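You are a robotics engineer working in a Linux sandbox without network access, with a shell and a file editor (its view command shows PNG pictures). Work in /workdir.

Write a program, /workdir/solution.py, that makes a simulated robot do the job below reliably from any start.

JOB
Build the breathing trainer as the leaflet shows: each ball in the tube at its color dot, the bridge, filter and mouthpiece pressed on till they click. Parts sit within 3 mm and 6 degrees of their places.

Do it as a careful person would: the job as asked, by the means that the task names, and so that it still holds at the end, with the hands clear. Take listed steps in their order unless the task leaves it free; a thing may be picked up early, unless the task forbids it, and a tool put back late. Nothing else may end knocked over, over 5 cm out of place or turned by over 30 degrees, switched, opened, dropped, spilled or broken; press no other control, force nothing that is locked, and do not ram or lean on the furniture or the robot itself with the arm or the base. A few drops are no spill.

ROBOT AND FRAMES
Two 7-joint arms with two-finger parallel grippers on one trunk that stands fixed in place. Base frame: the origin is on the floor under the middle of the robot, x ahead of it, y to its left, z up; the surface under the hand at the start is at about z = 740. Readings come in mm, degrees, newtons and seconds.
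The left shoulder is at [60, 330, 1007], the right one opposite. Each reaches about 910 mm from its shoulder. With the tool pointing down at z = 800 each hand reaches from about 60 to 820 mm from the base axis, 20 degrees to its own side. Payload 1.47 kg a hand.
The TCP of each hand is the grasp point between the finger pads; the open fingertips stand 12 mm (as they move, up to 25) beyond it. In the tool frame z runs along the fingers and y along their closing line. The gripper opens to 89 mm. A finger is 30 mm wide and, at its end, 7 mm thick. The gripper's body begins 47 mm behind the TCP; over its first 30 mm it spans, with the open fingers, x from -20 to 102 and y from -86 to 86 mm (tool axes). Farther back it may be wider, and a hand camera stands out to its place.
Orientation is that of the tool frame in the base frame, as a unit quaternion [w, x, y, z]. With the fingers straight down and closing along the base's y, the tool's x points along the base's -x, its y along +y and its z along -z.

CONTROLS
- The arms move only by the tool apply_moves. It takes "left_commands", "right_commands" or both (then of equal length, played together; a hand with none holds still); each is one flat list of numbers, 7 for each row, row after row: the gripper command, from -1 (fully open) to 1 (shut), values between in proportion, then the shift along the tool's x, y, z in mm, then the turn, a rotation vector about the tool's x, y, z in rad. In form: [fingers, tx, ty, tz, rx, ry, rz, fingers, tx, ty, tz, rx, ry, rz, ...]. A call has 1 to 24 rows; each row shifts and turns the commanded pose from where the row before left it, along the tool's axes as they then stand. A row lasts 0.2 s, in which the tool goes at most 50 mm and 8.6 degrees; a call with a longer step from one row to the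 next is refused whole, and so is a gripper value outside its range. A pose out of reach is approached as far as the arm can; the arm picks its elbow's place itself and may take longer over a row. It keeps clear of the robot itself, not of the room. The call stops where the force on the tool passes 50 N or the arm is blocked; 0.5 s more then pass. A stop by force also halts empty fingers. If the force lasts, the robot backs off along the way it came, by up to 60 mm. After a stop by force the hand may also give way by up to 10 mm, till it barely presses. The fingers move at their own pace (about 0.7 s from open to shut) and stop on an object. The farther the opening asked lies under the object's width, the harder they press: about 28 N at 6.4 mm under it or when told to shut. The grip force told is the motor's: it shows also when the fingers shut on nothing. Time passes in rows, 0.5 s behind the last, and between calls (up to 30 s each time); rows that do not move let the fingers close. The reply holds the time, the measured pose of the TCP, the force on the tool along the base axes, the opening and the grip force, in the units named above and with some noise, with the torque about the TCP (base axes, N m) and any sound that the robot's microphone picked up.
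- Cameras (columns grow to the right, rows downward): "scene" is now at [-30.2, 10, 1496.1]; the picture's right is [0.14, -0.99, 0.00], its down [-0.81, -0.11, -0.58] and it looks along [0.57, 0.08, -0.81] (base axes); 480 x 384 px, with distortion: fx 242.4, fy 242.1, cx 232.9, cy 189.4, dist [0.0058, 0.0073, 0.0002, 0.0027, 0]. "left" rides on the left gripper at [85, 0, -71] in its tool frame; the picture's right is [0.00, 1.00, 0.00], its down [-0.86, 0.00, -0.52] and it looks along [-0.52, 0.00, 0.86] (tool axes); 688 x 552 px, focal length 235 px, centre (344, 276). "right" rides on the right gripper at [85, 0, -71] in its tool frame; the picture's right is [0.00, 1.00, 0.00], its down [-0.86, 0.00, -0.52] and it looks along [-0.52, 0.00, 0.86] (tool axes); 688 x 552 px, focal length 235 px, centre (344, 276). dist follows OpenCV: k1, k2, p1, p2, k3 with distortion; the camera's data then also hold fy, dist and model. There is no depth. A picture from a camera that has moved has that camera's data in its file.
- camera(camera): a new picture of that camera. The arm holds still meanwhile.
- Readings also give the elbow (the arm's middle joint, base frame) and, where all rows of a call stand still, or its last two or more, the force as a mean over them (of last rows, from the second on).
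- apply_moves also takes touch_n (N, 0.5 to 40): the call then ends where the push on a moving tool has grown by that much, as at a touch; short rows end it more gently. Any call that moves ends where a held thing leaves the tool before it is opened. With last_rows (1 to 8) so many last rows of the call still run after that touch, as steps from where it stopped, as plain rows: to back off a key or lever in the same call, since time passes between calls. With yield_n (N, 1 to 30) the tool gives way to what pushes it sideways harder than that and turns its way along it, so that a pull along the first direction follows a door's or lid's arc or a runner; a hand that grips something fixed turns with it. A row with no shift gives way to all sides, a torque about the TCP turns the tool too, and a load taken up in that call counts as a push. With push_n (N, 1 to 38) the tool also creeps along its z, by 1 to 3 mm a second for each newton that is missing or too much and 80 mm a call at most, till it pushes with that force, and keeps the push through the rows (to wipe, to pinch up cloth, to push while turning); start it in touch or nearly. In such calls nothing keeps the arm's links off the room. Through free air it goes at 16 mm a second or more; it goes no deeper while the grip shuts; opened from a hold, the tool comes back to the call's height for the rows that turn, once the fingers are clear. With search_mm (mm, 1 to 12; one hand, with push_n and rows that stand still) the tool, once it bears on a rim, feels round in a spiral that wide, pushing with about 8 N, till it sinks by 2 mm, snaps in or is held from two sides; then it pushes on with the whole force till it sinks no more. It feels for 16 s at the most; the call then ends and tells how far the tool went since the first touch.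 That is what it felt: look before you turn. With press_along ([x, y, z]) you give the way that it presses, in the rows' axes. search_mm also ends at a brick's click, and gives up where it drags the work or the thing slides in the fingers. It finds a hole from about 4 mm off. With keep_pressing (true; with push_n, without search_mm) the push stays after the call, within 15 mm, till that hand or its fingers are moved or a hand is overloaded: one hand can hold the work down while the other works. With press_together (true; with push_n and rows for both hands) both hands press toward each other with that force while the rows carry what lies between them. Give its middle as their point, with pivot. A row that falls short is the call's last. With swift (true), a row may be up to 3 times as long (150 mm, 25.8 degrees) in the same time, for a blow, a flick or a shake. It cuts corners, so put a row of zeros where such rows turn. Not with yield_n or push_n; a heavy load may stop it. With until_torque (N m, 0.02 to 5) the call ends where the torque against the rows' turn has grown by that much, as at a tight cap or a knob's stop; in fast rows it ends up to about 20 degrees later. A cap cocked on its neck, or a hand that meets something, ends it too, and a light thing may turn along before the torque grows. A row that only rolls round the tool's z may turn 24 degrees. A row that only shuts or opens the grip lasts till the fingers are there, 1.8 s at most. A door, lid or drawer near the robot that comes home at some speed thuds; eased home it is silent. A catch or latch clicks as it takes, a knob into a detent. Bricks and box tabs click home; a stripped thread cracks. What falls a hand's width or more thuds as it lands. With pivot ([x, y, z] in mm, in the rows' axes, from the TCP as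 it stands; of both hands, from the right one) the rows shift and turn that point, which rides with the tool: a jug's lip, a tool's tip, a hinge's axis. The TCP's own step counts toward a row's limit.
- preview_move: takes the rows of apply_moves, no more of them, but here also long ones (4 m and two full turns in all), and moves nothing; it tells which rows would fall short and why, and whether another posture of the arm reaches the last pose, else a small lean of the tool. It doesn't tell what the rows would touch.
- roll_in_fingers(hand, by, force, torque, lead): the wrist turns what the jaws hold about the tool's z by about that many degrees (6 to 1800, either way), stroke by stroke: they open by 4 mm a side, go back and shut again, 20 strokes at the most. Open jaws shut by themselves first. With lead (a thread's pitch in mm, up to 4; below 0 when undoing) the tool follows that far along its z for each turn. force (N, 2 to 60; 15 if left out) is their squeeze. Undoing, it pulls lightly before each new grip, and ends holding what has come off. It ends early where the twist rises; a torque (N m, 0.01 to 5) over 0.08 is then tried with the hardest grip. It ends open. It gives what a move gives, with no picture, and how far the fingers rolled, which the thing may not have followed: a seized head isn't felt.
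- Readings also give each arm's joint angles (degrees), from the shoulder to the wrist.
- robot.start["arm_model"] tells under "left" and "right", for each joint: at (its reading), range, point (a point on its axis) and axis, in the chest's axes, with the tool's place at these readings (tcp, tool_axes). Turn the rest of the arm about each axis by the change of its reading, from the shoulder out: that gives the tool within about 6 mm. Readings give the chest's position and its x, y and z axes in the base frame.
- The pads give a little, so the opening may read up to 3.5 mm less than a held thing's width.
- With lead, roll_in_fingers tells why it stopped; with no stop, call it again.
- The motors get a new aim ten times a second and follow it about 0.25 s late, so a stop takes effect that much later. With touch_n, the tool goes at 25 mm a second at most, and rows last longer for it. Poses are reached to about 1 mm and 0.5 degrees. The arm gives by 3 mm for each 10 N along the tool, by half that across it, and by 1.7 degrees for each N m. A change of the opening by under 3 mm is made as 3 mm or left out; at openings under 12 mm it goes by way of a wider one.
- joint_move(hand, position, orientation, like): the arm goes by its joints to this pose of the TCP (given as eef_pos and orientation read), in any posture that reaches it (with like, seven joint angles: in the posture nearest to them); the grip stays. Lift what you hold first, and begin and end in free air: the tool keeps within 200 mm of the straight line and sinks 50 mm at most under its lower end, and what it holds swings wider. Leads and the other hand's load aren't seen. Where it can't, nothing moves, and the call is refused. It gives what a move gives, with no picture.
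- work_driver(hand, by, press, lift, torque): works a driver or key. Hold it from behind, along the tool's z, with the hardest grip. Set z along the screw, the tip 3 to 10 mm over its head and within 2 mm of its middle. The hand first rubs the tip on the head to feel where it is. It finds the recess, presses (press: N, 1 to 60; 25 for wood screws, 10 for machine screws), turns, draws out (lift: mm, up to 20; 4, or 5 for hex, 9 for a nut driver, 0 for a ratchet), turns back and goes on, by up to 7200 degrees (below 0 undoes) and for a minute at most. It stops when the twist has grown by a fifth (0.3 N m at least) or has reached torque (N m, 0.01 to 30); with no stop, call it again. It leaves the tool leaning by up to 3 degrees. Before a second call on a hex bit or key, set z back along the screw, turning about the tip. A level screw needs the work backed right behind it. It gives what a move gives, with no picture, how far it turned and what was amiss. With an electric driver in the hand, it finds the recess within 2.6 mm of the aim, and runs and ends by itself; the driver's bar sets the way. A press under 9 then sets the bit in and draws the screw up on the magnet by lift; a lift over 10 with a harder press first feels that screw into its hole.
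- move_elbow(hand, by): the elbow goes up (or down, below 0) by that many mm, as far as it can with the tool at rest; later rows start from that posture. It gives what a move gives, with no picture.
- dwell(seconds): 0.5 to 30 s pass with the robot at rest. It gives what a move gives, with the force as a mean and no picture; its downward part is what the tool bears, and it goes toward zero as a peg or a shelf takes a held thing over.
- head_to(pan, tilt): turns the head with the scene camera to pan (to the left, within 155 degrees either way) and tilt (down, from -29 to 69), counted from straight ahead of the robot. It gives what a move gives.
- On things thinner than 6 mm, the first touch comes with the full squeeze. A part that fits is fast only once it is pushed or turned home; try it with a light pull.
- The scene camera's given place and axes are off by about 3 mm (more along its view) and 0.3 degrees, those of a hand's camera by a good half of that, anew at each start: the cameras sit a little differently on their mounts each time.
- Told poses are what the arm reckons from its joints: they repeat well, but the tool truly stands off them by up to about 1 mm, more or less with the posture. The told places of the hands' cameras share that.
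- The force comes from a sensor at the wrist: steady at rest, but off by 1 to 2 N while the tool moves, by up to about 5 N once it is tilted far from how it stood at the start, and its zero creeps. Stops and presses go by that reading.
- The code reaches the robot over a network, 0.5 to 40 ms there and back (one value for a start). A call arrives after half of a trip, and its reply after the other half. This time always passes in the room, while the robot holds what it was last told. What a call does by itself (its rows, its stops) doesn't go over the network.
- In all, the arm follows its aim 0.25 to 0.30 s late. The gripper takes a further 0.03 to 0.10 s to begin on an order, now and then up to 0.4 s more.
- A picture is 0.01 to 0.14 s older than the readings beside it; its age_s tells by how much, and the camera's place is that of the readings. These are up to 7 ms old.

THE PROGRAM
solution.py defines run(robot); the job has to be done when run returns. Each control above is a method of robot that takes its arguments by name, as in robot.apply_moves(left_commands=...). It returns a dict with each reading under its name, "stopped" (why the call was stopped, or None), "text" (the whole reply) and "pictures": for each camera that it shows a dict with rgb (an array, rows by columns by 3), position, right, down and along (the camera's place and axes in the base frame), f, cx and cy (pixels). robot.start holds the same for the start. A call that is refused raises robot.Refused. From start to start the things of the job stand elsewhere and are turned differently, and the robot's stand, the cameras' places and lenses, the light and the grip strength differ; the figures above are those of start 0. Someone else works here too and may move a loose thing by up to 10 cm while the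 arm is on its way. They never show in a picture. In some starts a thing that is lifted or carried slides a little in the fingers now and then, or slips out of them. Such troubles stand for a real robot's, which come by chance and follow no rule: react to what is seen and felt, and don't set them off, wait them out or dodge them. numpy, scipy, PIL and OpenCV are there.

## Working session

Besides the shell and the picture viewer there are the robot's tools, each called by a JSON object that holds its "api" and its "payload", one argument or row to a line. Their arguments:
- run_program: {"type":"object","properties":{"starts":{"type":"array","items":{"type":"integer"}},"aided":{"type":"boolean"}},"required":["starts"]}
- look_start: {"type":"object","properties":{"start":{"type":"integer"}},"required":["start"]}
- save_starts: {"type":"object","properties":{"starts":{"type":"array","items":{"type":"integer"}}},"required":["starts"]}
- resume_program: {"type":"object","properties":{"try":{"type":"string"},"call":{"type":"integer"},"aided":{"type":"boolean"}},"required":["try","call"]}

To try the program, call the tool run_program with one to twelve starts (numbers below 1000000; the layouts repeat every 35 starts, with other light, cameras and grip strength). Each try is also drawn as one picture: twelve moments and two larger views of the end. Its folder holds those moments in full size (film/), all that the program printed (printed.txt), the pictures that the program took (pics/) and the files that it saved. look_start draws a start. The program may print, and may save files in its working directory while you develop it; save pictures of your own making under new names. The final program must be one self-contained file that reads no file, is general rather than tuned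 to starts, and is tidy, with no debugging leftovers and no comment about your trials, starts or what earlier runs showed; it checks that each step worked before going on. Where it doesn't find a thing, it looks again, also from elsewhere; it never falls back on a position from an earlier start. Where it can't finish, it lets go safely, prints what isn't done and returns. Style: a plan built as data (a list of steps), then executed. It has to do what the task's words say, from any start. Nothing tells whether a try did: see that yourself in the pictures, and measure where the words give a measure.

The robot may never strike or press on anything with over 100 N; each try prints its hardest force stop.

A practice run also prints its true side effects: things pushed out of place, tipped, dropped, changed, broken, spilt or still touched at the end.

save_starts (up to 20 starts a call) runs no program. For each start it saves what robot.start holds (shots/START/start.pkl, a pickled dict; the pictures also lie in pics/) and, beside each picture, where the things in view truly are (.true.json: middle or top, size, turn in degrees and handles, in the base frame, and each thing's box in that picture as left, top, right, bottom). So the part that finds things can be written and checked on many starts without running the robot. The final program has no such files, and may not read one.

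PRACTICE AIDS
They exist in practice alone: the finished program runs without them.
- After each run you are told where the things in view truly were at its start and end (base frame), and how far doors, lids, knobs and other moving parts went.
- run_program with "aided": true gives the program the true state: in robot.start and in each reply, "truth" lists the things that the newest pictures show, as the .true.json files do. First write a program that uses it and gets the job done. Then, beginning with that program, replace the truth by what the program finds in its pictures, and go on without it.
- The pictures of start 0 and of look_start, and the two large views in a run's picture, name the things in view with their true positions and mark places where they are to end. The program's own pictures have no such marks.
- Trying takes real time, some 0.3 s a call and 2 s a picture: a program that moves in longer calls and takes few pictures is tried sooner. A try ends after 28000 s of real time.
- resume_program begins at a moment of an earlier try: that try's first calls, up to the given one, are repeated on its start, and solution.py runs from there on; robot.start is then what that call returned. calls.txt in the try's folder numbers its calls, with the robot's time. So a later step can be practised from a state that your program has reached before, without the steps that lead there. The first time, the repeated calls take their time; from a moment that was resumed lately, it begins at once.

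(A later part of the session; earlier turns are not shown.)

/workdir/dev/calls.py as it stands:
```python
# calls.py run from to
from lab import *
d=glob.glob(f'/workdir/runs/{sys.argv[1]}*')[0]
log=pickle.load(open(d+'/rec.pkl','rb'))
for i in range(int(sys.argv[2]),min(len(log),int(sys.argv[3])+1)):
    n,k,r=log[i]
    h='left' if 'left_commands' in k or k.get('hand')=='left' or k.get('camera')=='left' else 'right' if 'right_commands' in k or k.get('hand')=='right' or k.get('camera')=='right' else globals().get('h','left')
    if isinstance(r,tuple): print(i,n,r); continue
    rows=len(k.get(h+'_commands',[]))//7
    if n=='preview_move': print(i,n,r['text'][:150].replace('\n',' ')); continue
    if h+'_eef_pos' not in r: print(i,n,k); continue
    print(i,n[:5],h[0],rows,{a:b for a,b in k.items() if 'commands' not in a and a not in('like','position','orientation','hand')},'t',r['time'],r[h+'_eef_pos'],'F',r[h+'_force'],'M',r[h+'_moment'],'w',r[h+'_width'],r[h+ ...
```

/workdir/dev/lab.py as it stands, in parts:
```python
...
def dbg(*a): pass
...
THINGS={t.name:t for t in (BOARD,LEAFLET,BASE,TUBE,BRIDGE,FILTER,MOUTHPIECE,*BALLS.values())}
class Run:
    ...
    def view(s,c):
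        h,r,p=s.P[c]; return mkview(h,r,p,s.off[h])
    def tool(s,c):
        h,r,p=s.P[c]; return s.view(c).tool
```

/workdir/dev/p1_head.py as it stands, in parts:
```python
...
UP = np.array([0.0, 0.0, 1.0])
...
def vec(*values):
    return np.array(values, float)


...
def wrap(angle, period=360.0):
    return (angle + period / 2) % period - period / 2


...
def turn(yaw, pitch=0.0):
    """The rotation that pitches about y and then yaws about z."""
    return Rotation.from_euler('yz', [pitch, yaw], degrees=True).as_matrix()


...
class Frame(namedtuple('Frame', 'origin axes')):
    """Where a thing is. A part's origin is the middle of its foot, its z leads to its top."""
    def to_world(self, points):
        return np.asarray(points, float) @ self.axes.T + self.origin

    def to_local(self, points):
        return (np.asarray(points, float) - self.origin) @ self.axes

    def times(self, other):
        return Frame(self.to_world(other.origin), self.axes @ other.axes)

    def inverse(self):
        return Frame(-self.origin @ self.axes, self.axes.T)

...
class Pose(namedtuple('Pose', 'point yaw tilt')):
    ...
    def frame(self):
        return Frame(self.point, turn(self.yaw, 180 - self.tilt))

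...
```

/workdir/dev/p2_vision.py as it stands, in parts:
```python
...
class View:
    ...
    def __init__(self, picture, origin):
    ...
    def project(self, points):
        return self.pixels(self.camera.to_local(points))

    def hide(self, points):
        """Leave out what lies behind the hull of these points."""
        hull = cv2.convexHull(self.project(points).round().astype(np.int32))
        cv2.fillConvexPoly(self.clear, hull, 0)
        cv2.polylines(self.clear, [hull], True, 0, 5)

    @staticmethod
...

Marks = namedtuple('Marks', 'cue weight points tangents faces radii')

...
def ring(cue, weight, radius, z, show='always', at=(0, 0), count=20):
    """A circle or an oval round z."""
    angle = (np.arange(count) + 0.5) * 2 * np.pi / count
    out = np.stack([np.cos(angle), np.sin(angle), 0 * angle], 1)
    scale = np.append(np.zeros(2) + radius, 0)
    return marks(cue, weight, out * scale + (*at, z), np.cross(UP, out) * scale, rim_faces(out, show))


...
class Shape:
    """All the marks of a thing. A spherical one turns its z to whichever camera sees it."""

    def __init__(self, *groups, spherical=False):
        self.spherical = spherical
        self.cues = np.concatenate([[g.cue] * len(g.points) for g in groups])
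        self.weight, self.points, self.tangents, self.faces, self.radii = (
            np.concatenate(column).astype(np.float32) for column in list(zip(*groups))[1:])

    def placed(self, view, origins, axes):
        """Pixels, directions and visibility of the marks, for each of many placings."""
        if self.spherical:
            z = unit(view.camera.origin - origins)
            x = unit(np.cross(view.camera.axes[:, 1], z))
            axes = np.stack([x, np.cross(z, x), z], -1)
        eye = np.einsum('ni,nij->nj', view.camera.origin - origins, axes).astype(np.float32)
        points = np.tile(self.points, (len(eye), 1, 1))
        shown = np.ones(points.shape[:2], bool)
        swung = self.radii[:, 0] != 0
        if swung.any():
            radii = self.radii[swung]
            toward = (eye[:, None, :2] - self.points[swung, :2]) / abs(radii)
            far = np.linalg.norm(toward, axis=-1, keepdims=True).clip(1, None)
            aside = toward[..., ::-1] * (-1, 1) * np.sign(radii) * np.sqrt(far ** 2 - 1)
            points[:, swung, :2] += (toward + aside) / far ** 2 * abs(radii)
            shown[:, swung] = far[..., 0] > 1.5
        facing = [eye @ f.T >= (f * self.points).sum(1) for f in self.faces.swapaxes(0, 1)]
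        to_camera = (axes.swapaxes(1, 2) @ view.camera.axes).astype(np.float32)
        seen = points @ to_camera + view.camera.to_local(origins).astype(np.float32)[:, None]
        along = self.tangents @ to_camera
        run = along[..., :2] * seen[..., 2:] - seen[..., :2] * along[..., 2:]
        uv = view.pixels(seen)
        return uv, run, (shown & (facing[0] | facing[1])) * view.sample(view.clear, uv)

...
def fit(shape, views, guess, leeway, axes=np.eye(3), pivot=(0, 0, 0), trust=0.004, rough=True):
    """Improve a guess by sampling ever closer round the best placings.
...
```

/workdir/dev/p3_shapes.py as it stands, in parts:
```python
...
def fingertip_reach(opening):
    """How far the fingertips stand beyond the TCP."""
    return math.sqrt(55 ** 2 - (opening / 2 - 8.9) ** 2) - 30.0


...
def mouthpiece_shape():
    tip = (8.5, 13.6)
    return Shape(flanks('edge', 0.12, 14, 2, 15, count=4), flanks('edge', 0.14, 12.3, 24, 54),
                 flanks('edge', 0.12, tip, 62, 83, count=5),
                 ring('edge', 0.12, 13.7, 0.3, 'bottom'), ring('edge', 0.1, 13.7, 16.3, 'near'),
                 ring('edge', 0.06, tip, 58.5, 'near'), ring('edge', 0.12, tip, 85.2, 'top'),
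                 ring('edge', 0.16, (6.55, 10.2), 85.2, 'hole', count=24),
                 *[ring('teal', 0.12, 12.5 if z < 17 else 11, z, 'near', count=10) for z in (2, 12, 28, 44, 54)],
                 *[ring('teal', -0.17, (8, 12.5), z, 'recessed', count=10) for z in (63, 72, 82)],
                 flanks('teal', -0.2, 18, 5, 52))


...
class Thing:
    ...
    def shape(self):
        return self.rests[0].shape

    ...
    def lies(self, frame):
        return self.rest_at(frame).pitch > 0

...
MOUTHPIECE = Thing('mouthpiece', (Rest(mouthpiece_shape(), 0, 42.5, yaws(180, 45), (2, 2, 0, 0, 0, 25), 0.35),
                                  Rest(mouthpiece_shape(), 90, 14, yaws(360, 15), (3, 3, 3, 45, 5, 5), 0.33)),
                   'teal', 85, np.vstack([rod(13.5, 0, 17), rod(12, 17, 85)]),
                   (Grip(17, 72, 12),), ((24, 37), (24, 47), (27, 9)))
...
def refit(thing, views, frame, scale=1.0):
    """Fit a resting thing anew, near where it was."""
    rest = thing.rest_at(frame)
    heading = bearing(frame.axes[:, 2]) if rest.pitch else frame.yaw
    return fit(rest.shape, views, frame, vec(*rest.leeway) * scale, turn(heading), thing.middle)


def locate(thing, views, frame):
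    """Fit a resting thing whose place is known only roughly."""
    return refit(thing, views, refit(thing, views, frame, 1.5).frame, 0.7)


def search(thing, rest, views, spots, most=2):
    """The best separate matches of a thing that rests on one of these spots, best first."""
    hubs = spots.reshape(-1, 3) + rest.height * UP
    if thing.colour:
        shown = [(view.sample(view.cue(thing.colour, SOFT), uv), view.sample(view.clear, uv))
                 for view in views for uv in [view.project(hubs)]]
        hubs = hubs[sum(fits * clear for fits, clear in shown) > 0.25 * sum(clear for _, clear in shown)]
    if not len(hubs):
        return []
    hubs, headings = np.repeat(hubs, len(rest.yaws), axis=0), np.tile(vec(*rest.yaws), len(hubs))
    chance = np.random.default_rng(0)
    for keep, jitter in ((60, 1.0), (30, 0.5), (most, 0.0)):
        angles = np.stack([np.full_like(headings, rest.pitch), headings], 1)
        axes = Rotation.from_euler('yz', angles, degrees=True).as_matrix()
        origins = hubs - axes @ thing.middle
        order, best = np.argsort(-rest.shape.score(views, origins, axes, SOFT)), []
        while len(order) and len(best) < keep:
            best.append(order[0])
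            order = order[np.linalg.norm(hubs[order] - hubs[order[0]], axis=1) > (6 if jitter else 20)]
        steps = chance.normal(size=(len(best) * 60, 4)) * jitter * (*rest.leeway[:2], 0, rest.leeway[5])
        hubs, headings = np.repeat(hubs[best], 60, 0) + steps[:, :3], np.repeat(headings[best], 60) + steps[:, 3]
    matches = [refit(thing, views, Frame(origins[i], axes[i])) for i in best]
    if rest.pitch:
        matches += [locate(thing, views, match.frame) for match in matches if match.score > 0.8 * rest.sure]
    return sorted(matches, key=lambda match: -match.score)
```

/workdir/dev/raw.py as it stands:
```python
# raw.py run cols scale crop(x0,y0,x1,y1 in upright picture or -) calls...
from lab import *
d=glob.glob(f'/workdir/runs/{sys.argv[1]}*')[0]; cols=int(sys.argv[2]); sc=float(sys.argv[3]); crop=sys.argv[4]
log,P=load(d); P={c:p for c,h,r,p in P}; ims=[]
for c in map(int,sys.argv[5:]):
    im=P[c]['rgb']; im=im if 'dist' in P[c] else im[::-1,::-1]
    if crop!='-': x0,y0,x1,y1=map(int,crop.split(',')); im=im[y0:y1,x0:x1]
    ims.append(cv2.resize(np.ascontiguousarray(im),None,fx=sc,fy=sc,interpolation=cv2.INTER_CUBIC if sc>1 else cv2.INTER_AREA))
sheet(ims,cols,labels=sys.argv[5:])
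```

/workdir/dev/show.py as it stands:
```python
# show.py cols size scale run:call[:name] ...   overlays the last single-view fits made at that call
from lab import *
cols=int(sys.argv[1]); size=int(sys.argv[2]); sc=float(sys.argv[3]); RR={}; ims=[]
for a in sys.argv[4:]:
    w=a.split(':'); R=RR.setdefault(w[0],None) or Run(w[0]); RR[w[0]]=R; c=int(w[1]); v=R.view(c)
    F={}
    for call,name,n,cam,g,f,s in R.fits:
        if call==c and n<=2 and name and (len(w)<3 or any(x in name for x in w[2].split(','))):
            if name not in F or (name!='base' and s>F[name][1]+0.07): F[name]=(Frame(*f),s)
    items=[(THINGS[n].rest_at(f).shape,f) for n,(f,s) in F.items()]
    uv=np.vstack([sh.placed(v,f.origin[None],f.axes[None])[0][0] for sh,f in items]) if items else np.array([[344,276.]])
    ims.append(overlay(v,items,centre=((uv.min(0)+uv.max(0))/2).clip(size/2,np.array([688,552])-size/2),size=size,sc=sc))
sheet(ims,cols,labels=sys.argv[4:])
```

```bash
cd /workdir && grep "seated mouth" runs/01[89]*/dbg.txt | cut -c1-130; grep -vE "travel|found" runs/019_start217/dbg.txt | cut -c1-160 | awk '/grasp filter/{p=1} p' | grep -v push; dev/py dev/calls.py 019_start217 341 360 | cut -c1-150
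```

```text
runs/018_start107/dbg.txt:[353] seated mouthpiece on the filter [0.1  3.21 0.  ] -0.23 0.46
runs/018_start164/dbg.txt:[429] seated mouthpiece on the filter [0.02 0.44 0.  ] 3.45 0.52
runs/018_start169/dbg.txt:[618] seated mouthpiece on the filter [-0.04  0.94  0.  ] 1.98 0.51
runs/019_start215/dbg.txt:[359] seated mouthpiece on the filter [-0.82  2.45  0.  ] 0.09 0.46
runs/019_start216/dbg.txt:[412] seated mouthpiece on the filter [0.15 3.01 0.  ] -0.47 0.49
runs/019_start217/dbg.txt:[362] seated mouthpiece on the filter [0.1  1.53 0.  ] -3.42 0.51
runs/019_start218/dbg.txt:[367] seated mouthpiece on the filter [-0.13  1.08  0.  ] -0.41 0.53
runs/019_start237/dbg.txt:[403] seated mouthpiece on the filter [-0.67  2.46  0.  ] -0.31 0.48
[254] grasp filter right cost 6.74 [409.63 -70.11 779.81] -195.0 22 62 [ 0.    0.   11.66] refused 0
[258] hover filter [406.69 -69.28 768.5 ] 0.0 0.0 shift 1.32 score 0.59
[259] grasp filter right cost 5.08 [410.91 -70.41 779.81] -195.0 22 54 [ 0.    0.   11.66] refused 0
[263] closed 45.6 [0.79 0.11 0.09] [-0.4  0.7 -0.2]
[264] stance [np.float64(4.388761718760114), np.float64(25.71463042622273), np.float64(13.72148913916235)]
[269] in hand filter foot off [ 0.7  -0.21  0.09] turn [-0.29  0.23 -0.  ] score 0.5 0.5 w 45.6
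[269] base [408.48  72.06 749.  ] 0.07 0.71
[273] in hand filter foot off [-0.29 -0.06 -0.01] turn [-0.09  0.27 -0.  ] score 0.47 0.47 w 45.6
[273] base [408.85  71.64 749.  ] -0.18 0.67
[277] thread [0. 0. 0.] short 12.11 off [0.15 0.4 ] F [-0.3  0.   0.5] 
[283] thread [1.5 0.  0. ] short 13.51 off [1.75 0.1 ] F [-0.1  0.2  0.8] 
[289] thread [0.75 1.3  0.  ] short 12.41 off [-0.25  1.  ] F [-0.1 -0.2  0.3] 
[295] thread [-0.75  1.3   0.  ] short 12.91 off [-0.95  1.6 ] F [-0.1  0.   0.3] 
[301] thread [-1.5  0.   0. ] short 2.11 off [-0.35 -0.3 ] F [0.  0.1 0.4] 
[312] eased [1.8 0.4 2.3]
[318] seated filter on the port [-0.04  1.35  0.  ] 0.0 0.65
[319] grasp mouthpiece right cost 0.73 [ 370.27 -133.96  834.  ] -61.86 0 33 [ 0.  0. 13.] refused 0
[323] hover mouthpiece [ 370.76 -132.93  791.5 ] -147.66 0.0 shift 1.14 score 0.51
[324] grasp mouthpiece right cost 0.05 [ 370.76 -132.93  834.  ] -57.66 0 33 [ 0.  0. 13.] refused 0
[328] closed 16.8 [0.04 0.53 0.  ] [-0.3  0.5  0. ]
[329] stance [np.float64(14.575823461085175), np.float64(14.075823461085175)]
[333] in hand mouthpiece foot off [ 0.13 -0.33  0.  ] turn [-0.28  0.45 -0.62] score 0.55 0.58 w 16.8
[333] host [0.4  1.87 0.  ] 0.67
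[337] in hand mouthpiece foot off [-0.16 -0.17  0.08] turn [-0.22 -0.03 -2.14] score 0.57 0.58 w 16.8
[337] host [ 0.17 -0.37  0.  ] 0.61
[341] thread [0. 0. 0.] short 13.98 off [0.24 0.26] F [-0.1  0.1  0.4] 
[356] eased [1.8 0.8 0.2]
[362] seated mouthpiece on the filter [0.1  1.53 0.  ] -3.42 0.51
[364] wall 640.64 cpu 38.29
341 apply r 10 {'touch_n': 3.5} t 438.8 [386.3, 125.1, 890.4] F [-0.3, 0.2, 0.3] M [-0.12, -0.04, -0.02] w 16.8 27.8 stopped in row 3 (right hand): th
342 apply r 3 {} t 440.0 [385.8, 125.1, 890.4] F [-1.2, -0.1, 2.6] M [-0.13, 0.05, -0.03] w 16.8 28.1  
343 apply r 3 {} t 441.2 [385.8, 125.3, 890.4] F [-1.2, -0.9, 5.6] M [-0.26, 0.12, -0.03] w 16.8 27.9  
344 apply r 3 {} t 442.3 [385.6, 124.7, 888.4] F [-0.9, 0.0, 4.4] M [-0.15, 0.05, -0.01] w 16.8 27.9  
345 apply r 3 {} t 443.5 [385.6, 125.0, 888.0] F [-1.5, -1.0, 7.2] M [-0.26, 0.07, -0.02] w 16.8 28.0  
346 apply r 3 {} t 444.6 [385.6, 125.0, 887.4] F [-1.7, -0.4, 8.3] M [-0.25, 0.1, -0.02] w 16.8 27.9  
347 apply r 3 {} t 445.8 [385.3, 125.0, 885.2] F [-0.7, -1.4, 7.3] M [-0.2, 0.03, -0.02] w 16.8 27.8  
348 apply r 3 {} t 446.9 [385.2, 124.8, 885.1] F [-1.0, -1.0, 8.5] M [-0.17, 0.01, -0.02] w 16.8 27.9  
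349 apply r 3 {} t 448.1 [385.3, 124.9, 884.8] F [-1.7, -1.8, 12.8] M [-0.32, 0.08, -0.02] w 16.8 27.6  
350 apply r 3 {} t 449.3 [385.6, 125.7, 884.5] F [-2.0, -2.6, 15.7] M [-0.33, 0.14, -0.03] w 16.8 28.5  
351 apply r 3 {} t 450.4 [385.4, 125.9, 884.1] F [-1.7, -2.5, 18.4] M [-0.31, 0.13, -0.03] w 16.8 27.5  
352 apply r 3 {} t 451.6 [385.4, 125.9, 883.8] F [-1.9, -2.3, 21.2] M [-0.31, 0.2, -0.02] w 16.8 27.6  
353 apply r 3 {} t 452.7 [385.5, 126.0, 883.3] F [-2.5, -1.7, 23.3] M [-0.25, 0.19, -0.04] w 16.8 27.9  
354 apply r 3 {} t 453.9 [385.3, 125.8, 879.2] F [-1.3, -1.8, 21.2] M [-0.04, 0.12, -0.04] w 16.8 28.1  ['heard: snap']
355 dwell r 0 {'seconds': 0.5} t 454.9 [385.3, 125.8, 879.2] F [-1.2, -1.5, 21.3] M [-0.09, 0.13, -0.04] w 16.8 28.0  
356 apply r 4 {} t 456.3 [385.4, 125.9, 879.2] F [1.8, 0.8, 0.2] M [0.13, -0.14, -0.05] w 16.8 28.0  
357 apply r 1 {} t 457.2 [384.5, 125.3, 879.0] F [-0.1, 0.5, 0.0] M [-0.09, -0.04, -0.03] w 23.6 0.0  
358 apply r 3 {} t 458.4 [385.1, 125.2, 909.3] F [0.1, 0.4, -0.4] M [-0.07, 0.0, -0.04] w 23.6 0.1  
359 apply r 1 {} t 459.2 [384.8, 125.2, 928.1] F [0.1, 0.3, -0.4] M [-0.07, -0.02, -0.02] w 23.6 0.1  
360 apply r 1 {} t 460.5 [384.7, 125.5, 928.4] F [-0.1, 0.6, -0.2] M [-0.1, -0.04, -0.02] w 88.8 0.0  
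```

```bash
cd /workdir && cat > /tmp/t.py <<'E'
from lab import *
TRUE={'107':1,'164':4,'169':0,'215':0,'216':-1,'217':-6,'218':-2,'237':-2}
sh=MOUTHPIECE.shape
def edges(sh):
    o=Shape.__new__(Shape); k=np.isin(sh.cues,('edge','line','band')); o.spherical=sh.spherical
    for a in ('cues','weight','points','tangents','faces','radii'): setattr(o,a,getattr(sh,a)[k])
    return o
for d in sorted(glob.glob('/workdir/runs/01[89]*')):
    R=Run(os.path.basename(d)); txt=open(d+'/dbg.txt').read().splitlines()
    cs=[int(l[1:l.index(']')]) for l in txt if 'in hand mouthpiece' in l][-2:]; sc=[int(l[1:l.index(']')]) for l in txt if 'seated mouthpiece' in l][-1]
    last=[x for x in R.fits if x[0]==cs[1] and x[1]=='mouthpiece'][0]; held=R.tool(cs[1]).inverse().times(Frame(*last[5]))
    out=[]
    for c in cs:
        v=R.view(c); G=v.tool.times(held)
        for s in (sh,edges(sh)):
            m=fit(s,[v],G,(1,0.3,4,0.4,1.5,8),turn(v.tool.yaw),(0,0,72),trust=0.001); out.append(f'{wrap(m.frame.yaw-G.yaw):5.1f} dz{(m.frame.origin-G.origin)[2]:4.1f} {m.score:.2f}')
    G=Frame(*[x for x in R.fits if x[0]==sc][-1][4]); v=R.view(sc)
    for s in (sh,edges(sh)):
        m=fit(s,[v],G,(2,2,0,0,0,8),pivot=MOUTHPIECE.middle,trust=0.001); m2=fit(s,[v],m.frame,(1,1,1,1,1,4),pivot=MOUTHPIECE.middle,trust=0.001); out.append(f'seated {wrap(m.frame.yaw-G.yaw):4.1f} {wrap(m2.frame.yaw-G.yaw):4.1f}')
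    print(d[-3:],'%2d'%TRUE[d[-3:]],' | '.join(out))
E
dev/py /tmp/t.py; dev/py dev/show.py 4 140 2.8 019_start217:323:mouth 019_start217:333:mouth 019_start217:337:mouth 019_start217:362:mouth
```

```text
107  1  -1.9 dz 0.3 0.54 |   0.2 dz 0.3 0.22 |  -1.5 dz 0.3 0.56 |   0.2 dz 0.3 0.23 | seated  1.0  1.9 | seated -1.9  1.7
164  4   3.1 dz 0.1 0.58 |   3.5 dz 0.1 0.22 |   3.4 dz 0.3 0.60 |   3.5 dz 0.3 0.22 | seated  4.7  4.1 | seated  4.3  4.0
169  0  -2.6 dz 1.2 0.51 |   1.0 dz 0.8 0.25 |  -1.7 dz 1.2 0.52 |   0.9 dz 0.6 0.25 | seated  2.1  2.2 | seated  2.2 -0.1
215  0  -0.5 dz-0.1 0.49 |   0.1 dz-0.0 0.23 |   0.5 dz-0.1 0.60 |   0.2 dz-0.1 0.22 | seated -1.7 -0.5 | seated  0.3 -0.5
216 -1  -0.1 dz 0.1 0.51 |   1.0 dz-0.4 0.24 |   2.9 dz 0.1 0.57 |   1.1 dz-0.3 0.22 | seated -0.9 -0.4 | seated -0.5 -0.4
217 -6  -5.2 dz 1.1 0.53 |  -6.9 dz 1.0 0.20 |  -5.3 dz 1.2 0.60 |  -1.2 dz 0.2 0.19 | seated -3.3 -3.8 | seated -3.5 -3.8
218 -2   1.2 dz 1.0 0.52 |  -1.1 dz 0.8 0.21 |   0.6 dz 0.9 0.43 |  -1.1 dz 1.0 0.20 | seated -1.0 -0.8 | seated -0.5 -0.5
237 -2  -7.0 dz 1.0 0.49 |  -0.7 dz 0.5 0.22 |  -3.6 dz 0.3 0.47 |  -0.1 dz 0.1 0.22 | seated  4.0  1.1 | seated -0.1 -0.3
```

View /tmp/m.png

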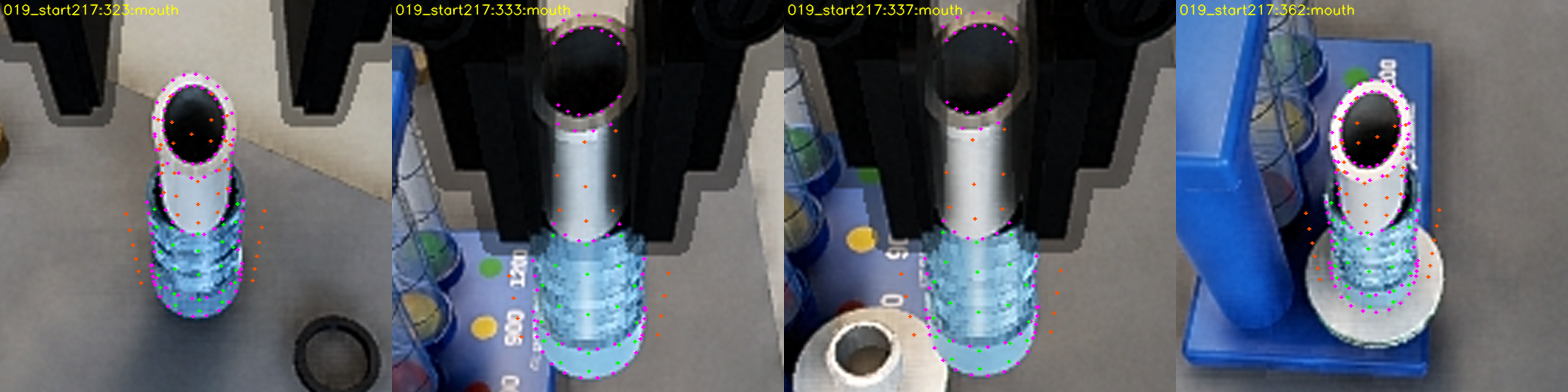

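```bash
cd /workdir && python - <<'E'
def sub(f,a,b):
    s=open(f).read(); assert s.count(a)==1,(f,a); open(f,'w').write(s.replace(a,b))
S='dev/p3_shapes.py'; V='dev/p2_vision.py'
sub(S,"ring('teal', -0.17, (8, 12.5), z, 'recessed', count=10)","ring('teal', -0.17, 8, z, 'recessed', count=10)")
sub(S,'''def search(thing''','''def search(thing''')
sub(S,'''    """Fit a resting thing whose place is known only roughly."""
    return refit(thing, views, refit(thing, views, frame, 1.5).frame, 0.7)
''','''    """Fit a resting thing whose place is known only roughly; a lying mouthpiece may point either way."""
    guesses = [frame]
    if thing is MOUTHPIECE and thing.lies(frame):
        guesses.append(frame.times(Frame(58 * UP, turn(0, 180))))
    return max((refit(thing, views, refit(thing, views, guess, 1.5).frame, 0.7) for guess in guesses),
               key=lambda match: match.score)
''')
sub(V,'''    def __init__(self, *groups, spherical=False):
        self.spherical = spherical
''','''    def __init__(self, *groups, spherical=False):
        self.groups, self.spherical = groups, spherical
''')
sub(V,'''    def placed(self, view''','''    def drawing(self):
        """The shape without its colours, which do not show in the shade of the fingers."""
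        return Shape(*(g for g in self.groups if g.cue in ('edge', 'line', 'band')), spherical=self.spherical)

    def placed(self, view''')
sub(V,'''    def hide(self, points):
        """Leave out what lies behind the hull of these points."""
        hull = cv2.convexHull(self.project(points).round().astype(np.int32))
        cv2.fillConvexPoly(self.clear, hull, 0)
        cv2.polylines(self.clear, [hull], True, 0, 5)
''','''    def hide(self, points, clear=0):
        """Leave out what lies behind the hull of these points, or take it in again."""
        hull = cv2.convexHull(self.project(points).round().astype(np.int32))
        cv2.fillConvexPoly(self.clear, hull, clear)
        cv2.polylines(self.clear, [hull], True, clear, 5)
''')
E
cat > /tmp/ih.py <<'E'
from lab import *
def cases(pat):
    for d in sorted(sum([glob.glob('/workdir/runs/'+p) for p in pat.split(',')],[])):
        R=Run(os.path.basename(d)); txt=open(d+'/dbg.txt').read().splitlines(); held=None
        for l in txt:
            if '] closed' in l: held=None
            if 'in hand' in l:
                c=int(l[1:l.index(']')]); x=[x for x in R.fits if x[0]==c and x[1] and x[1]!='base'][0]
                if held is None: held=R.tool(c).inverse().times(Frame(*x[4]))
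                yield d[-3:],c,THINGS[x[1]],R,held
def both(thing,v,held,shape,reveal=True):
    tool=v.tool; G=tool.times(held); w=v.width
    if reveal:
        b=held.to_world(thing.body); v.hide(tool.to_world(b[abs(b[:,1])<w/2-1]),1)
    contact=held.to_local(vec(0,0,fingertip_reach(w)-thing.grips[0].bite))
    spin,pitch=6*(thing is MOUTHPIECE),1.2*bool(thing.length)
    return G,[fit(shape,[v],G,(a,0.3,dn,0.3*pitch,sw,spin),turn(tool.yaw),contact) for a,dn,sw in((1.5,0.2,pitch),(0.6,5,3*pitch))]
def fmt(G,m,yaw):
    return '%.2f %s %s'%(m.score,np.round((m.frame.origin-G.origin)@turn(yaw),1),np.round(Rotation.from_matrix(m.frame.axes@G.axes.T).as_rotvec(degrees=True)@turn(yaw)).astype(int)[1:])
if __name__=='__main__':
  T={}
  for key,c,thing,R,held in cases(sys.argv[1]):
    if len(sys.argv)>2 and sys.argv[2] not in thing.name: continue
    v=R.view(c); G,(n,s)=both(thing,v,held,thing.shape.drawing())
    T.setdefault(thing.name.split()[-1],[]).append((n.score,s.score-n.score,*(n.frame.origin-G.origin)@turn(v.tool.yaw),(s.frame.origin-G.origin)[2]))
    if len(sys.argv)>2 or s.score>n.score*1.15: print(key,c,thing.name,round(v.width),fmt(G,n,v.tool.yaw),'|',fmt(G,s,v.tool.yaw))
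  for k,a in T.items(): a=np.array(a); print(k,len(a),'score',np.percentile(a[:,0],[0,50]),'gain',np.percentile(a[:,1],[50,90,100]),'mean',a[:,2:].mean(0),'sd',a[:,2:].std(0))
E
dev/py /tmp/ih.py '018*,019*' mouth; dev/py /tmp/ih.py '018*,019*' | grep -v "^... [0-9]* mouth"
```

```text
107 41 mouthpiece 24 0.02 [-0.5  0.4  0. ] [ 0 -3] | 0.21 [5.8 0.3 0.2] [-8 -5]
107 326 mouthpiece 17 0.39 [0.4 0.1 0.1] [0 1] | 0.39 [0.2 0.2 0.6] [0 1]
107 330 mouthpiece 17 0.39 [0.3 0.2 0. ] [ 0 -1] | 0.39 [0.1 0.1 0.6] [ 0 -1]
164 98 mouthpiece 24 0.25 [-1.5 -0.3 -0.1] [-1 -2] | 0.26 [ 0.8 -0.4 -0.7] [-2 -2]
164 406 mouthpiece 17 0.40 [-0.2 -0.3 -0. ] [0 3] | 0.40 [-0.1 -0.3 -0.1] [0 3]
164 410 mouthpiece 17 0.39 [-0.5  0.1  0. ] [0 3] | 0.39 [-0.5  0.1  0. ] [0 3]
169 64 mouthpiece 24 0.21 [-0.2 -1.6 -0.2] [-1 10] | 0.33 [3.8 0.5 3.9] [-8 -2]
169 591 mouthpiece 17 0.40 [-0.3 -0.3  0.2] [1 0] | 0.42 [-0.7 -0.4  1.4] [0 0]
169 595 mouthpiece 17 0.41 [-0.2 -0.2  0.1] [ 1 -3] | 0.43 [-0.8 -0.2  1.3] [ 0 -2]
215 41 mouthpiece 27 0.01 [-0.6  0.  -0.1] [-1  0] | 0.21 [5.6 0.8 0.5] [ -8 -10]
215 46 mouthpiece 27 0.01 [-0.6 -0.  -0.1] [-1  0] | 0.21 [5.5 0.8 0.7] [ -8 -10]
215 50 mouthpiece 27 0.01 [-0.6 -0.  -0.1] [-1  0] | 0.21 [5.5 0.8 0.6] [ -8 -10]
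215 332 mouthpiece 17 0.39 [-0.2 -0.2  0. ] [ 0 -1] | 0.39 [-0.2 -0.2  0.1] [ 0 -1]
215 336 mouthpiece 17 0.41 [-0.2 -0.1 -0. ] [ 0 -1] | 0.41 [-0.3 -0.1  0. ] [ 0 -1]
216 41 mouthpiece 24 0.49 [-0.8  0.4  0.2] [ 1 -2] | 0.49 [-0.8  0.4  0.4] [ 1 -2]
216 386 mouthpiece 17 0.39 [0.5 0.2 0. ] [ 0 -1] | 0.40 [0.4 0.2 0.4] [ 0 -1]
216 390 mouthpiece 17 0.38 [0.5 0.1 0. ] [0 0] | 0.38 [0.3 0.1 0.3] [0 0]
217 41 mouthpiece 23 0.43 [-4.4 -0.1 -0. ] [0 2] | 0.46 [ 2.  -0.5  1.2] [-4  2]
217 333 mouthpiece 17 0.34 [ 0.2 -0.4  0. ] [ 0 -4] | 0.37 [ 0.  -0.5  0.8] [ 0 -6]
217 337 mouthpiece 17 0.34 [ 0.1 -0.5  0. ] [ 0 -2] | 0.36 [-0.  -0.6  1. ] [ 0 -8]
218 41 mouthpiece 23 0.26 [ 0.7 -0.  -0.6] [2 1] | 0.24 [ 0.9 -0.  -0.5] [0 1]
218 343 mouthpiece 17 0.37 [0.  0.1 0.1] [0 2] | 0.39 [-0.3  0.1  0.9] [0 2]
218 347 mouthpiece 17 0.35 [-0.  -0.   0.1] [0 2] | 0.36 [-0.3  0.   0.8] [0 1]
237 42 mouthpiece 24 0.25 [ 0.6 -0.2 -0.4] [1 0] | 0.25 [-0.  -0.2 -0.4] [1 0]
237 376 mouthpiece 17 0.42 [-0.   0.4  0.1] [1 0] | 0.42 [-0.3  0.4  0.7] [0 0]
237 380 mouthpiece 17 0.41 [-0.2  0.   0. ] [1 3] | 0.41 [-0.5 -0.   0.6] [0 2]
mouthpiece 26 score [0.01 0.39] gain [0.01 0.19 0.2 ] mean [-0.3  -0.09 -0.01  0.59] sd [0.95 0.38 0.16 0.84]
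107 168 red ball 21 0.10 [ 1.6 -0.1  0.1] [0 0] | 0.12 [-0.4  0.1  2.5] [0 0]
107 284 filter 46 0.35 [-1.7 -0.  -0.5] [0 0] | 0.41 [-0.8 -0.  -1.2] [1 0]
107 288 filter 46 0.30 [-1.2 -0.1 -0.2] [-1  0] | 0.40 [-1.   0.  -1.3] [2 0]
164 275 yellow ball 21 0.10 [ 1.2 -0.1  0.1] [0 0] | 0.12 [-0.2 -0.1  2.3] [0 0]
169 181 red ball 21 0.13 [1.4 0.1 0.1] [0 0] | 0.15 [-0.   0.1  1.7] [0 0]
169 279 green ball 21 0.09 [0.1 0.  0. ] [0 0] | 0.11 [-0.6  0.1  1.6] [0 0]
215 182 red ball 22 0.10 [-1.5  0.1  0. ] [0 0] | 0.16 [ 0.4  0.1 -3.2] [0 0]
216 280 green ball 21 0.11 [-1. -0. -0.] [0 0] | 0.17 [ 0.6 -0.  -2.6] [0 0]
218 184 yellow ball 21 0.13 [ 0.3  0.  -0. ] [0 0] | 0.15 [ 0.5  0.  -1.1] [0 0]
237 157 tube 27 0.27 [-0.2 -0.5  0. ] [0 0] | 0.32 [-0.9 -1.1  0.7] [0 0]
237 216 yellow ball 21 0.12 [-0.2 -0.  -0.1] [0 0] | 0.15 [ 0.6 -0.1 -1. ] [0 0]
mouthpiece 26 score [0.01 0.39] gain [0.01 0.19 0.2 ] mean [-0.3  -0.09 -0.01  0.59] sd [0.95 0.38 0.16 0.84]
tube 50 score [0.25 0.32] gain [0.   0.02 0.05] mean [0.51 0.08 0.02 0.25] sd [0.55 0.5  0.08 0.64]
ball 25 score [0.08 0.13] gain [0.01 0.03 0.06] mean [ 0.62 -0.01 -0.02  0.27] sd [0.97 0.07 0.05 1.51]
bridge 8 score [0.28 0.31] gain [0.   0.   0.01] mean [ 0.54 -0.06 -0.02  0.02] sd [0.82 0.08 0.06 0.3 ]
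filter 18 score [0.19 0.39] gain [0.01 0.05 0.1 ] mean [-0.13 -0.07 -0.   -0.  ] sd [0.66 0.11 0.21 0.56]
```

```bash
cd /workdir && grep -vE "found" runs/019_start216/dbg.txt | cut -c1-200 | awk '/grasp green/{p=1} p' | head -32; dev/py dev/calls.py 019_start216 215 224 | cut -c1-170
```

```text
[200] grasp green ball right cost 14.37 [ 348.32 -119.82  776.96] -30.0 0 38 [ 0.    0.   16.96] refused 0
[201] travel left [ 350.  360. 1050.] 60 0 [  -2.3  -37.    -2.8  135.7   -1.7   81.4 -124.2]
[204] travel right [ 348.32 -119.82  821.96] -30.0 0 [  14.5   -6.7   22.1  150.8    4.3   35.7 -117.1]
[206] hover green ball [ 348.86 -119.37  760.  ] 0.0 0.0 shift 0.7 score 0.77
[207] grasp green ball right cost 14.42 [ 348.86 -119.37  776.96] -30.0 0 38 [ 0.    0.   16.96] refused 0
[209] travel right [ 348.86 -119.37  821.8 ] -30.0 0 [  14.5   -6.7   22.2  151.     3.9   35.1 -116.7]
[210] SETBACK something is in the way: stopped in row 9 (right hand): the force on the tool changed by as much as was asked; the commanded pose now lies on the row's line, as far along as the tool got
[214] travel right [ 328.4   -89.61 1000.  ] -35.0 0 [  17.9  -24.2   20.4  133.5    8.9   69.6 -111.4]
[218] travel right [ 388.4  -239.61 1000.  ] -35.0 0 [   9.2  -26.5    5.   136.7    2.8   69.9 -132.2]
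[221] travel right [ 350. -360. 1050.] -60 0 [  -2.6  -37.4   -2.5  136.    -1.5   81.3 -124.1]
[225] travel left [ 328.4   130.39 1000.  ] 35.0 0 [  14.3  -29.4   19.   137.4    9.5   71.3 -117.1]
[229] travel left [ 388.4   280.39 1000.  ] 35.0 0 [   5.1  -27.8    2.9  137.8    1.4   70.3 -137.8]
[231] base [407.51  20.14 749.  ] 0.08 0.76
[231] survey [('bridge', [282.0, 103.0, 760.0], 0), ('filter', [404.0, -119.0, 768.0], 0), ('mouthpiece', [367.0, -183.0, 792.0], 0), ('green ball', [349.0, -120.0, 760.0], 0)]
[232] grasp green ball right cost 19.67 [ 348.53 -119.89  776.96] -30.0 0 38 [ 0.    0.   16.96] refused 0
[233] travel left [ 350.  360. 1050.] 60 0 [  -3.7  -37.2   -1.7  136.    -1.    81.  -125.2]
[236] travel right [ 348.53 -119.89  821.96] -30.0 0 [  14.1   -6.7   22.6  151.1    4.7   35.2 -117.3]
[238] hover green ball [ 348.6  -119.66  760.  ] 0.0 0.0 shift 0.24 score 0.78
[239] grasp green ball right cost 19.61 [ 348.6  -119.66  776.96] -30.0 0 38 [ 0.    0.   16.96] refused 0
[241] travel right [ 348.6  -119.66  821.6 ] -30.0 0 [  13.9   -6.5   22.6  150.8    3.8   35.5 -116.7]
[242] SETBACK something is in the way: stopped in row 9 (right hand): the force on the tool changed by as much as was asked; the commanded pose now lies on the row's line, as far along as the tool got
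[246] travel right [ 328.42  -89.54 1000.  ] -35.0 0 [  17.4  -24.5   21.   133.6    9.    69.5 -111.6]
[250] travel right [ 388.42 -239.54 1000.  ] -35.0 0 [   8.8  -26.8    5.5  137.     2.8   69.7 -132.4]
[253] travel right [ 350. -360. 1050.] -60 0 [  -3.   -36.9   -2.3  135.7   -1.1   81.5 -124.4]
[257] travel left [ 328.42  130.46 1000.  ] 35.0 0 [  13.7  -29.8   19.3  137.6    9.8   71.  -117.9]
[261] travel left [ 388.42  280.46 1000.  ] 35.0 0 [   4.8  -28.5    3.2  138.2    2.    70.1 -138. ]
[263] base [407.45  20.2  749.  ] 0.19 0.76
[263] survey [('bridge', [282.0, 103.0, 760.0], 0), ('filter', [404.0, -119.0, 768.0], 0), ('mouthpiece', [367.0, -183.0, 792.0], 0), ('green ball', [349.0, -120.0, 760.0], 0)]
[264] grasp green ball right cost 20.59 [ 348.59 -119.83  776.96] -30.0 0 38 [ 0.    0.   16.96] refused 0
[265] travel left [ 350.  360. 1050.] 60 0 [  -4.1  -36.8   -1.5  135.6   -0.7   81.4 -125.2]
[268] travel right [ 348.59 -119.83  821.96] -30.0 0 [  15.6   -6.7   21.   151.2    4.3   35.  -116.8]
[270] hover green ball [ 348.76 -119.37  760.  ] 0.0 0.0 shift 0.49 score 0.77
215 dwell l 0 {'seconds': 0.5} t 281.5 [349.7, 359.9, 1049.9] F [0.2, 0.1, 0.5] M [0.0, 0.04, 0.0] w 88.8 0.0  
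216 camera {'camera': 'right'}
217 preview_move every row is in reach
218 apply r 5 {} t 283.2 [388.0, -240.0, 999.3] F [0.3, 0.3, 0.0] M [-0.04, 0.05, 0.0] w 88.8 0.1  
219 dwell r 0 {'seconds': 0.5} t 284.2 [388.0, -239.3, 999.3] F [0.5, 0.2, 0.1] M [-0.02, 0.07, 0.0] w 88.8 0.1  
220 camera {'camera': 'right'}
221 apply r 5 {} t 286.2 [349.1, -360.2, 1050.4] F [0.5, 0.3, 0.1] M [-0.05, 0.09, 0.0] w 88.8 0.1  
222 joint r 0 {} t 287.0 [350.4, -359.9, 1050.3] F [0.3, 0.3, 0.0] M [-0.06, 0.04, 0.0] w 88.8 0.1  
223 apply l 1 {} t 287.8 [349.7, 359.9, 1049.9] F [-0.1, 0.0, -0.1] M [0.01, -0.01, 0.0] w 88.8 0.0  
224 preview_move every row is in reach
```

```bash
cd /workdir && for c in 210 242 274; do dev/py dev/calls.py 019_start216 $c $((c+1)) | cut -c1-130; done; grep -E "^\[27[0-9]\]" runs/019_start216/dbg.txt | cut -c1-150; dev/py dev/raw.py 019_start216 2 1 - 206 216
```

```text
210 apply r 9 {'touch_n': 5} t 276.1 [348.7, -119.0, 778.0] F [0.6, 0.2, 1.2] M [-0.03, 0.09, 0.01] w 38.0 0.0 stopped in row 9 (r
211 apply r 3 {} t 277.3 [348.3, -119.4, 802.6] F [0.5, 0.2, -0.2] M [-0.03, 0.08, 0.01] w 38.0 0.1  
242 apply r 9 {'touch_n': 5} t 309.6 [348.7, -119.6, 777.9] F [0.6, 0.1, 1.0] M [-0.02, 0.08, 0.01] w 38.0 0.0 stopped in row 9 (r
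243 apply r 3 {} t 310.8 [349.0, -120.0, 802.9] F [0.4, 0.2, -0.2] M [-0.02, 0.06, 0.0] w 38.0 0.0  
274 apply r 9 {'touch_n': 5} t 344.0 [348.9, -119.7, 777.3] F [0.9, -0.1, -0.1] M [-0.04, 0.05, 0.02] w 38.4 0.0  
275 apply r 1 {} t 345.2 [349.6, -119.9, 778.7] F [2.6, -1.5, 1.7] M [-0.06, 0.07, 0.04] w 21.2 27.5  
[270] hover green ball [ 348.76 -119.37  760.  ] 0.0 0.0 shift 0.49 score 0.77
[271] grasp green ball right cost 20.51 [ 348.76 -119.37  776.96] -30.0 0 38 [ 0.    0.   16.96] refused 0
[273] travel right [ 348.76 -119.37  821.5 ] -30.0 0 [  15.5   -6.2   20.9  150.5    3.6   35.9 -116.9]
[275] closed 21.2 [ 0.84 -0.53  1.74] [ 2.6 -1.5  1.7]
[276] stance [np.float64(172.97999990488665)]
[277] travel right [392.62 -30.85 912.48] 0.19 0.0 [  19.6   -0.5   22.4  126.8    0.2   53.7 -138.5]
```

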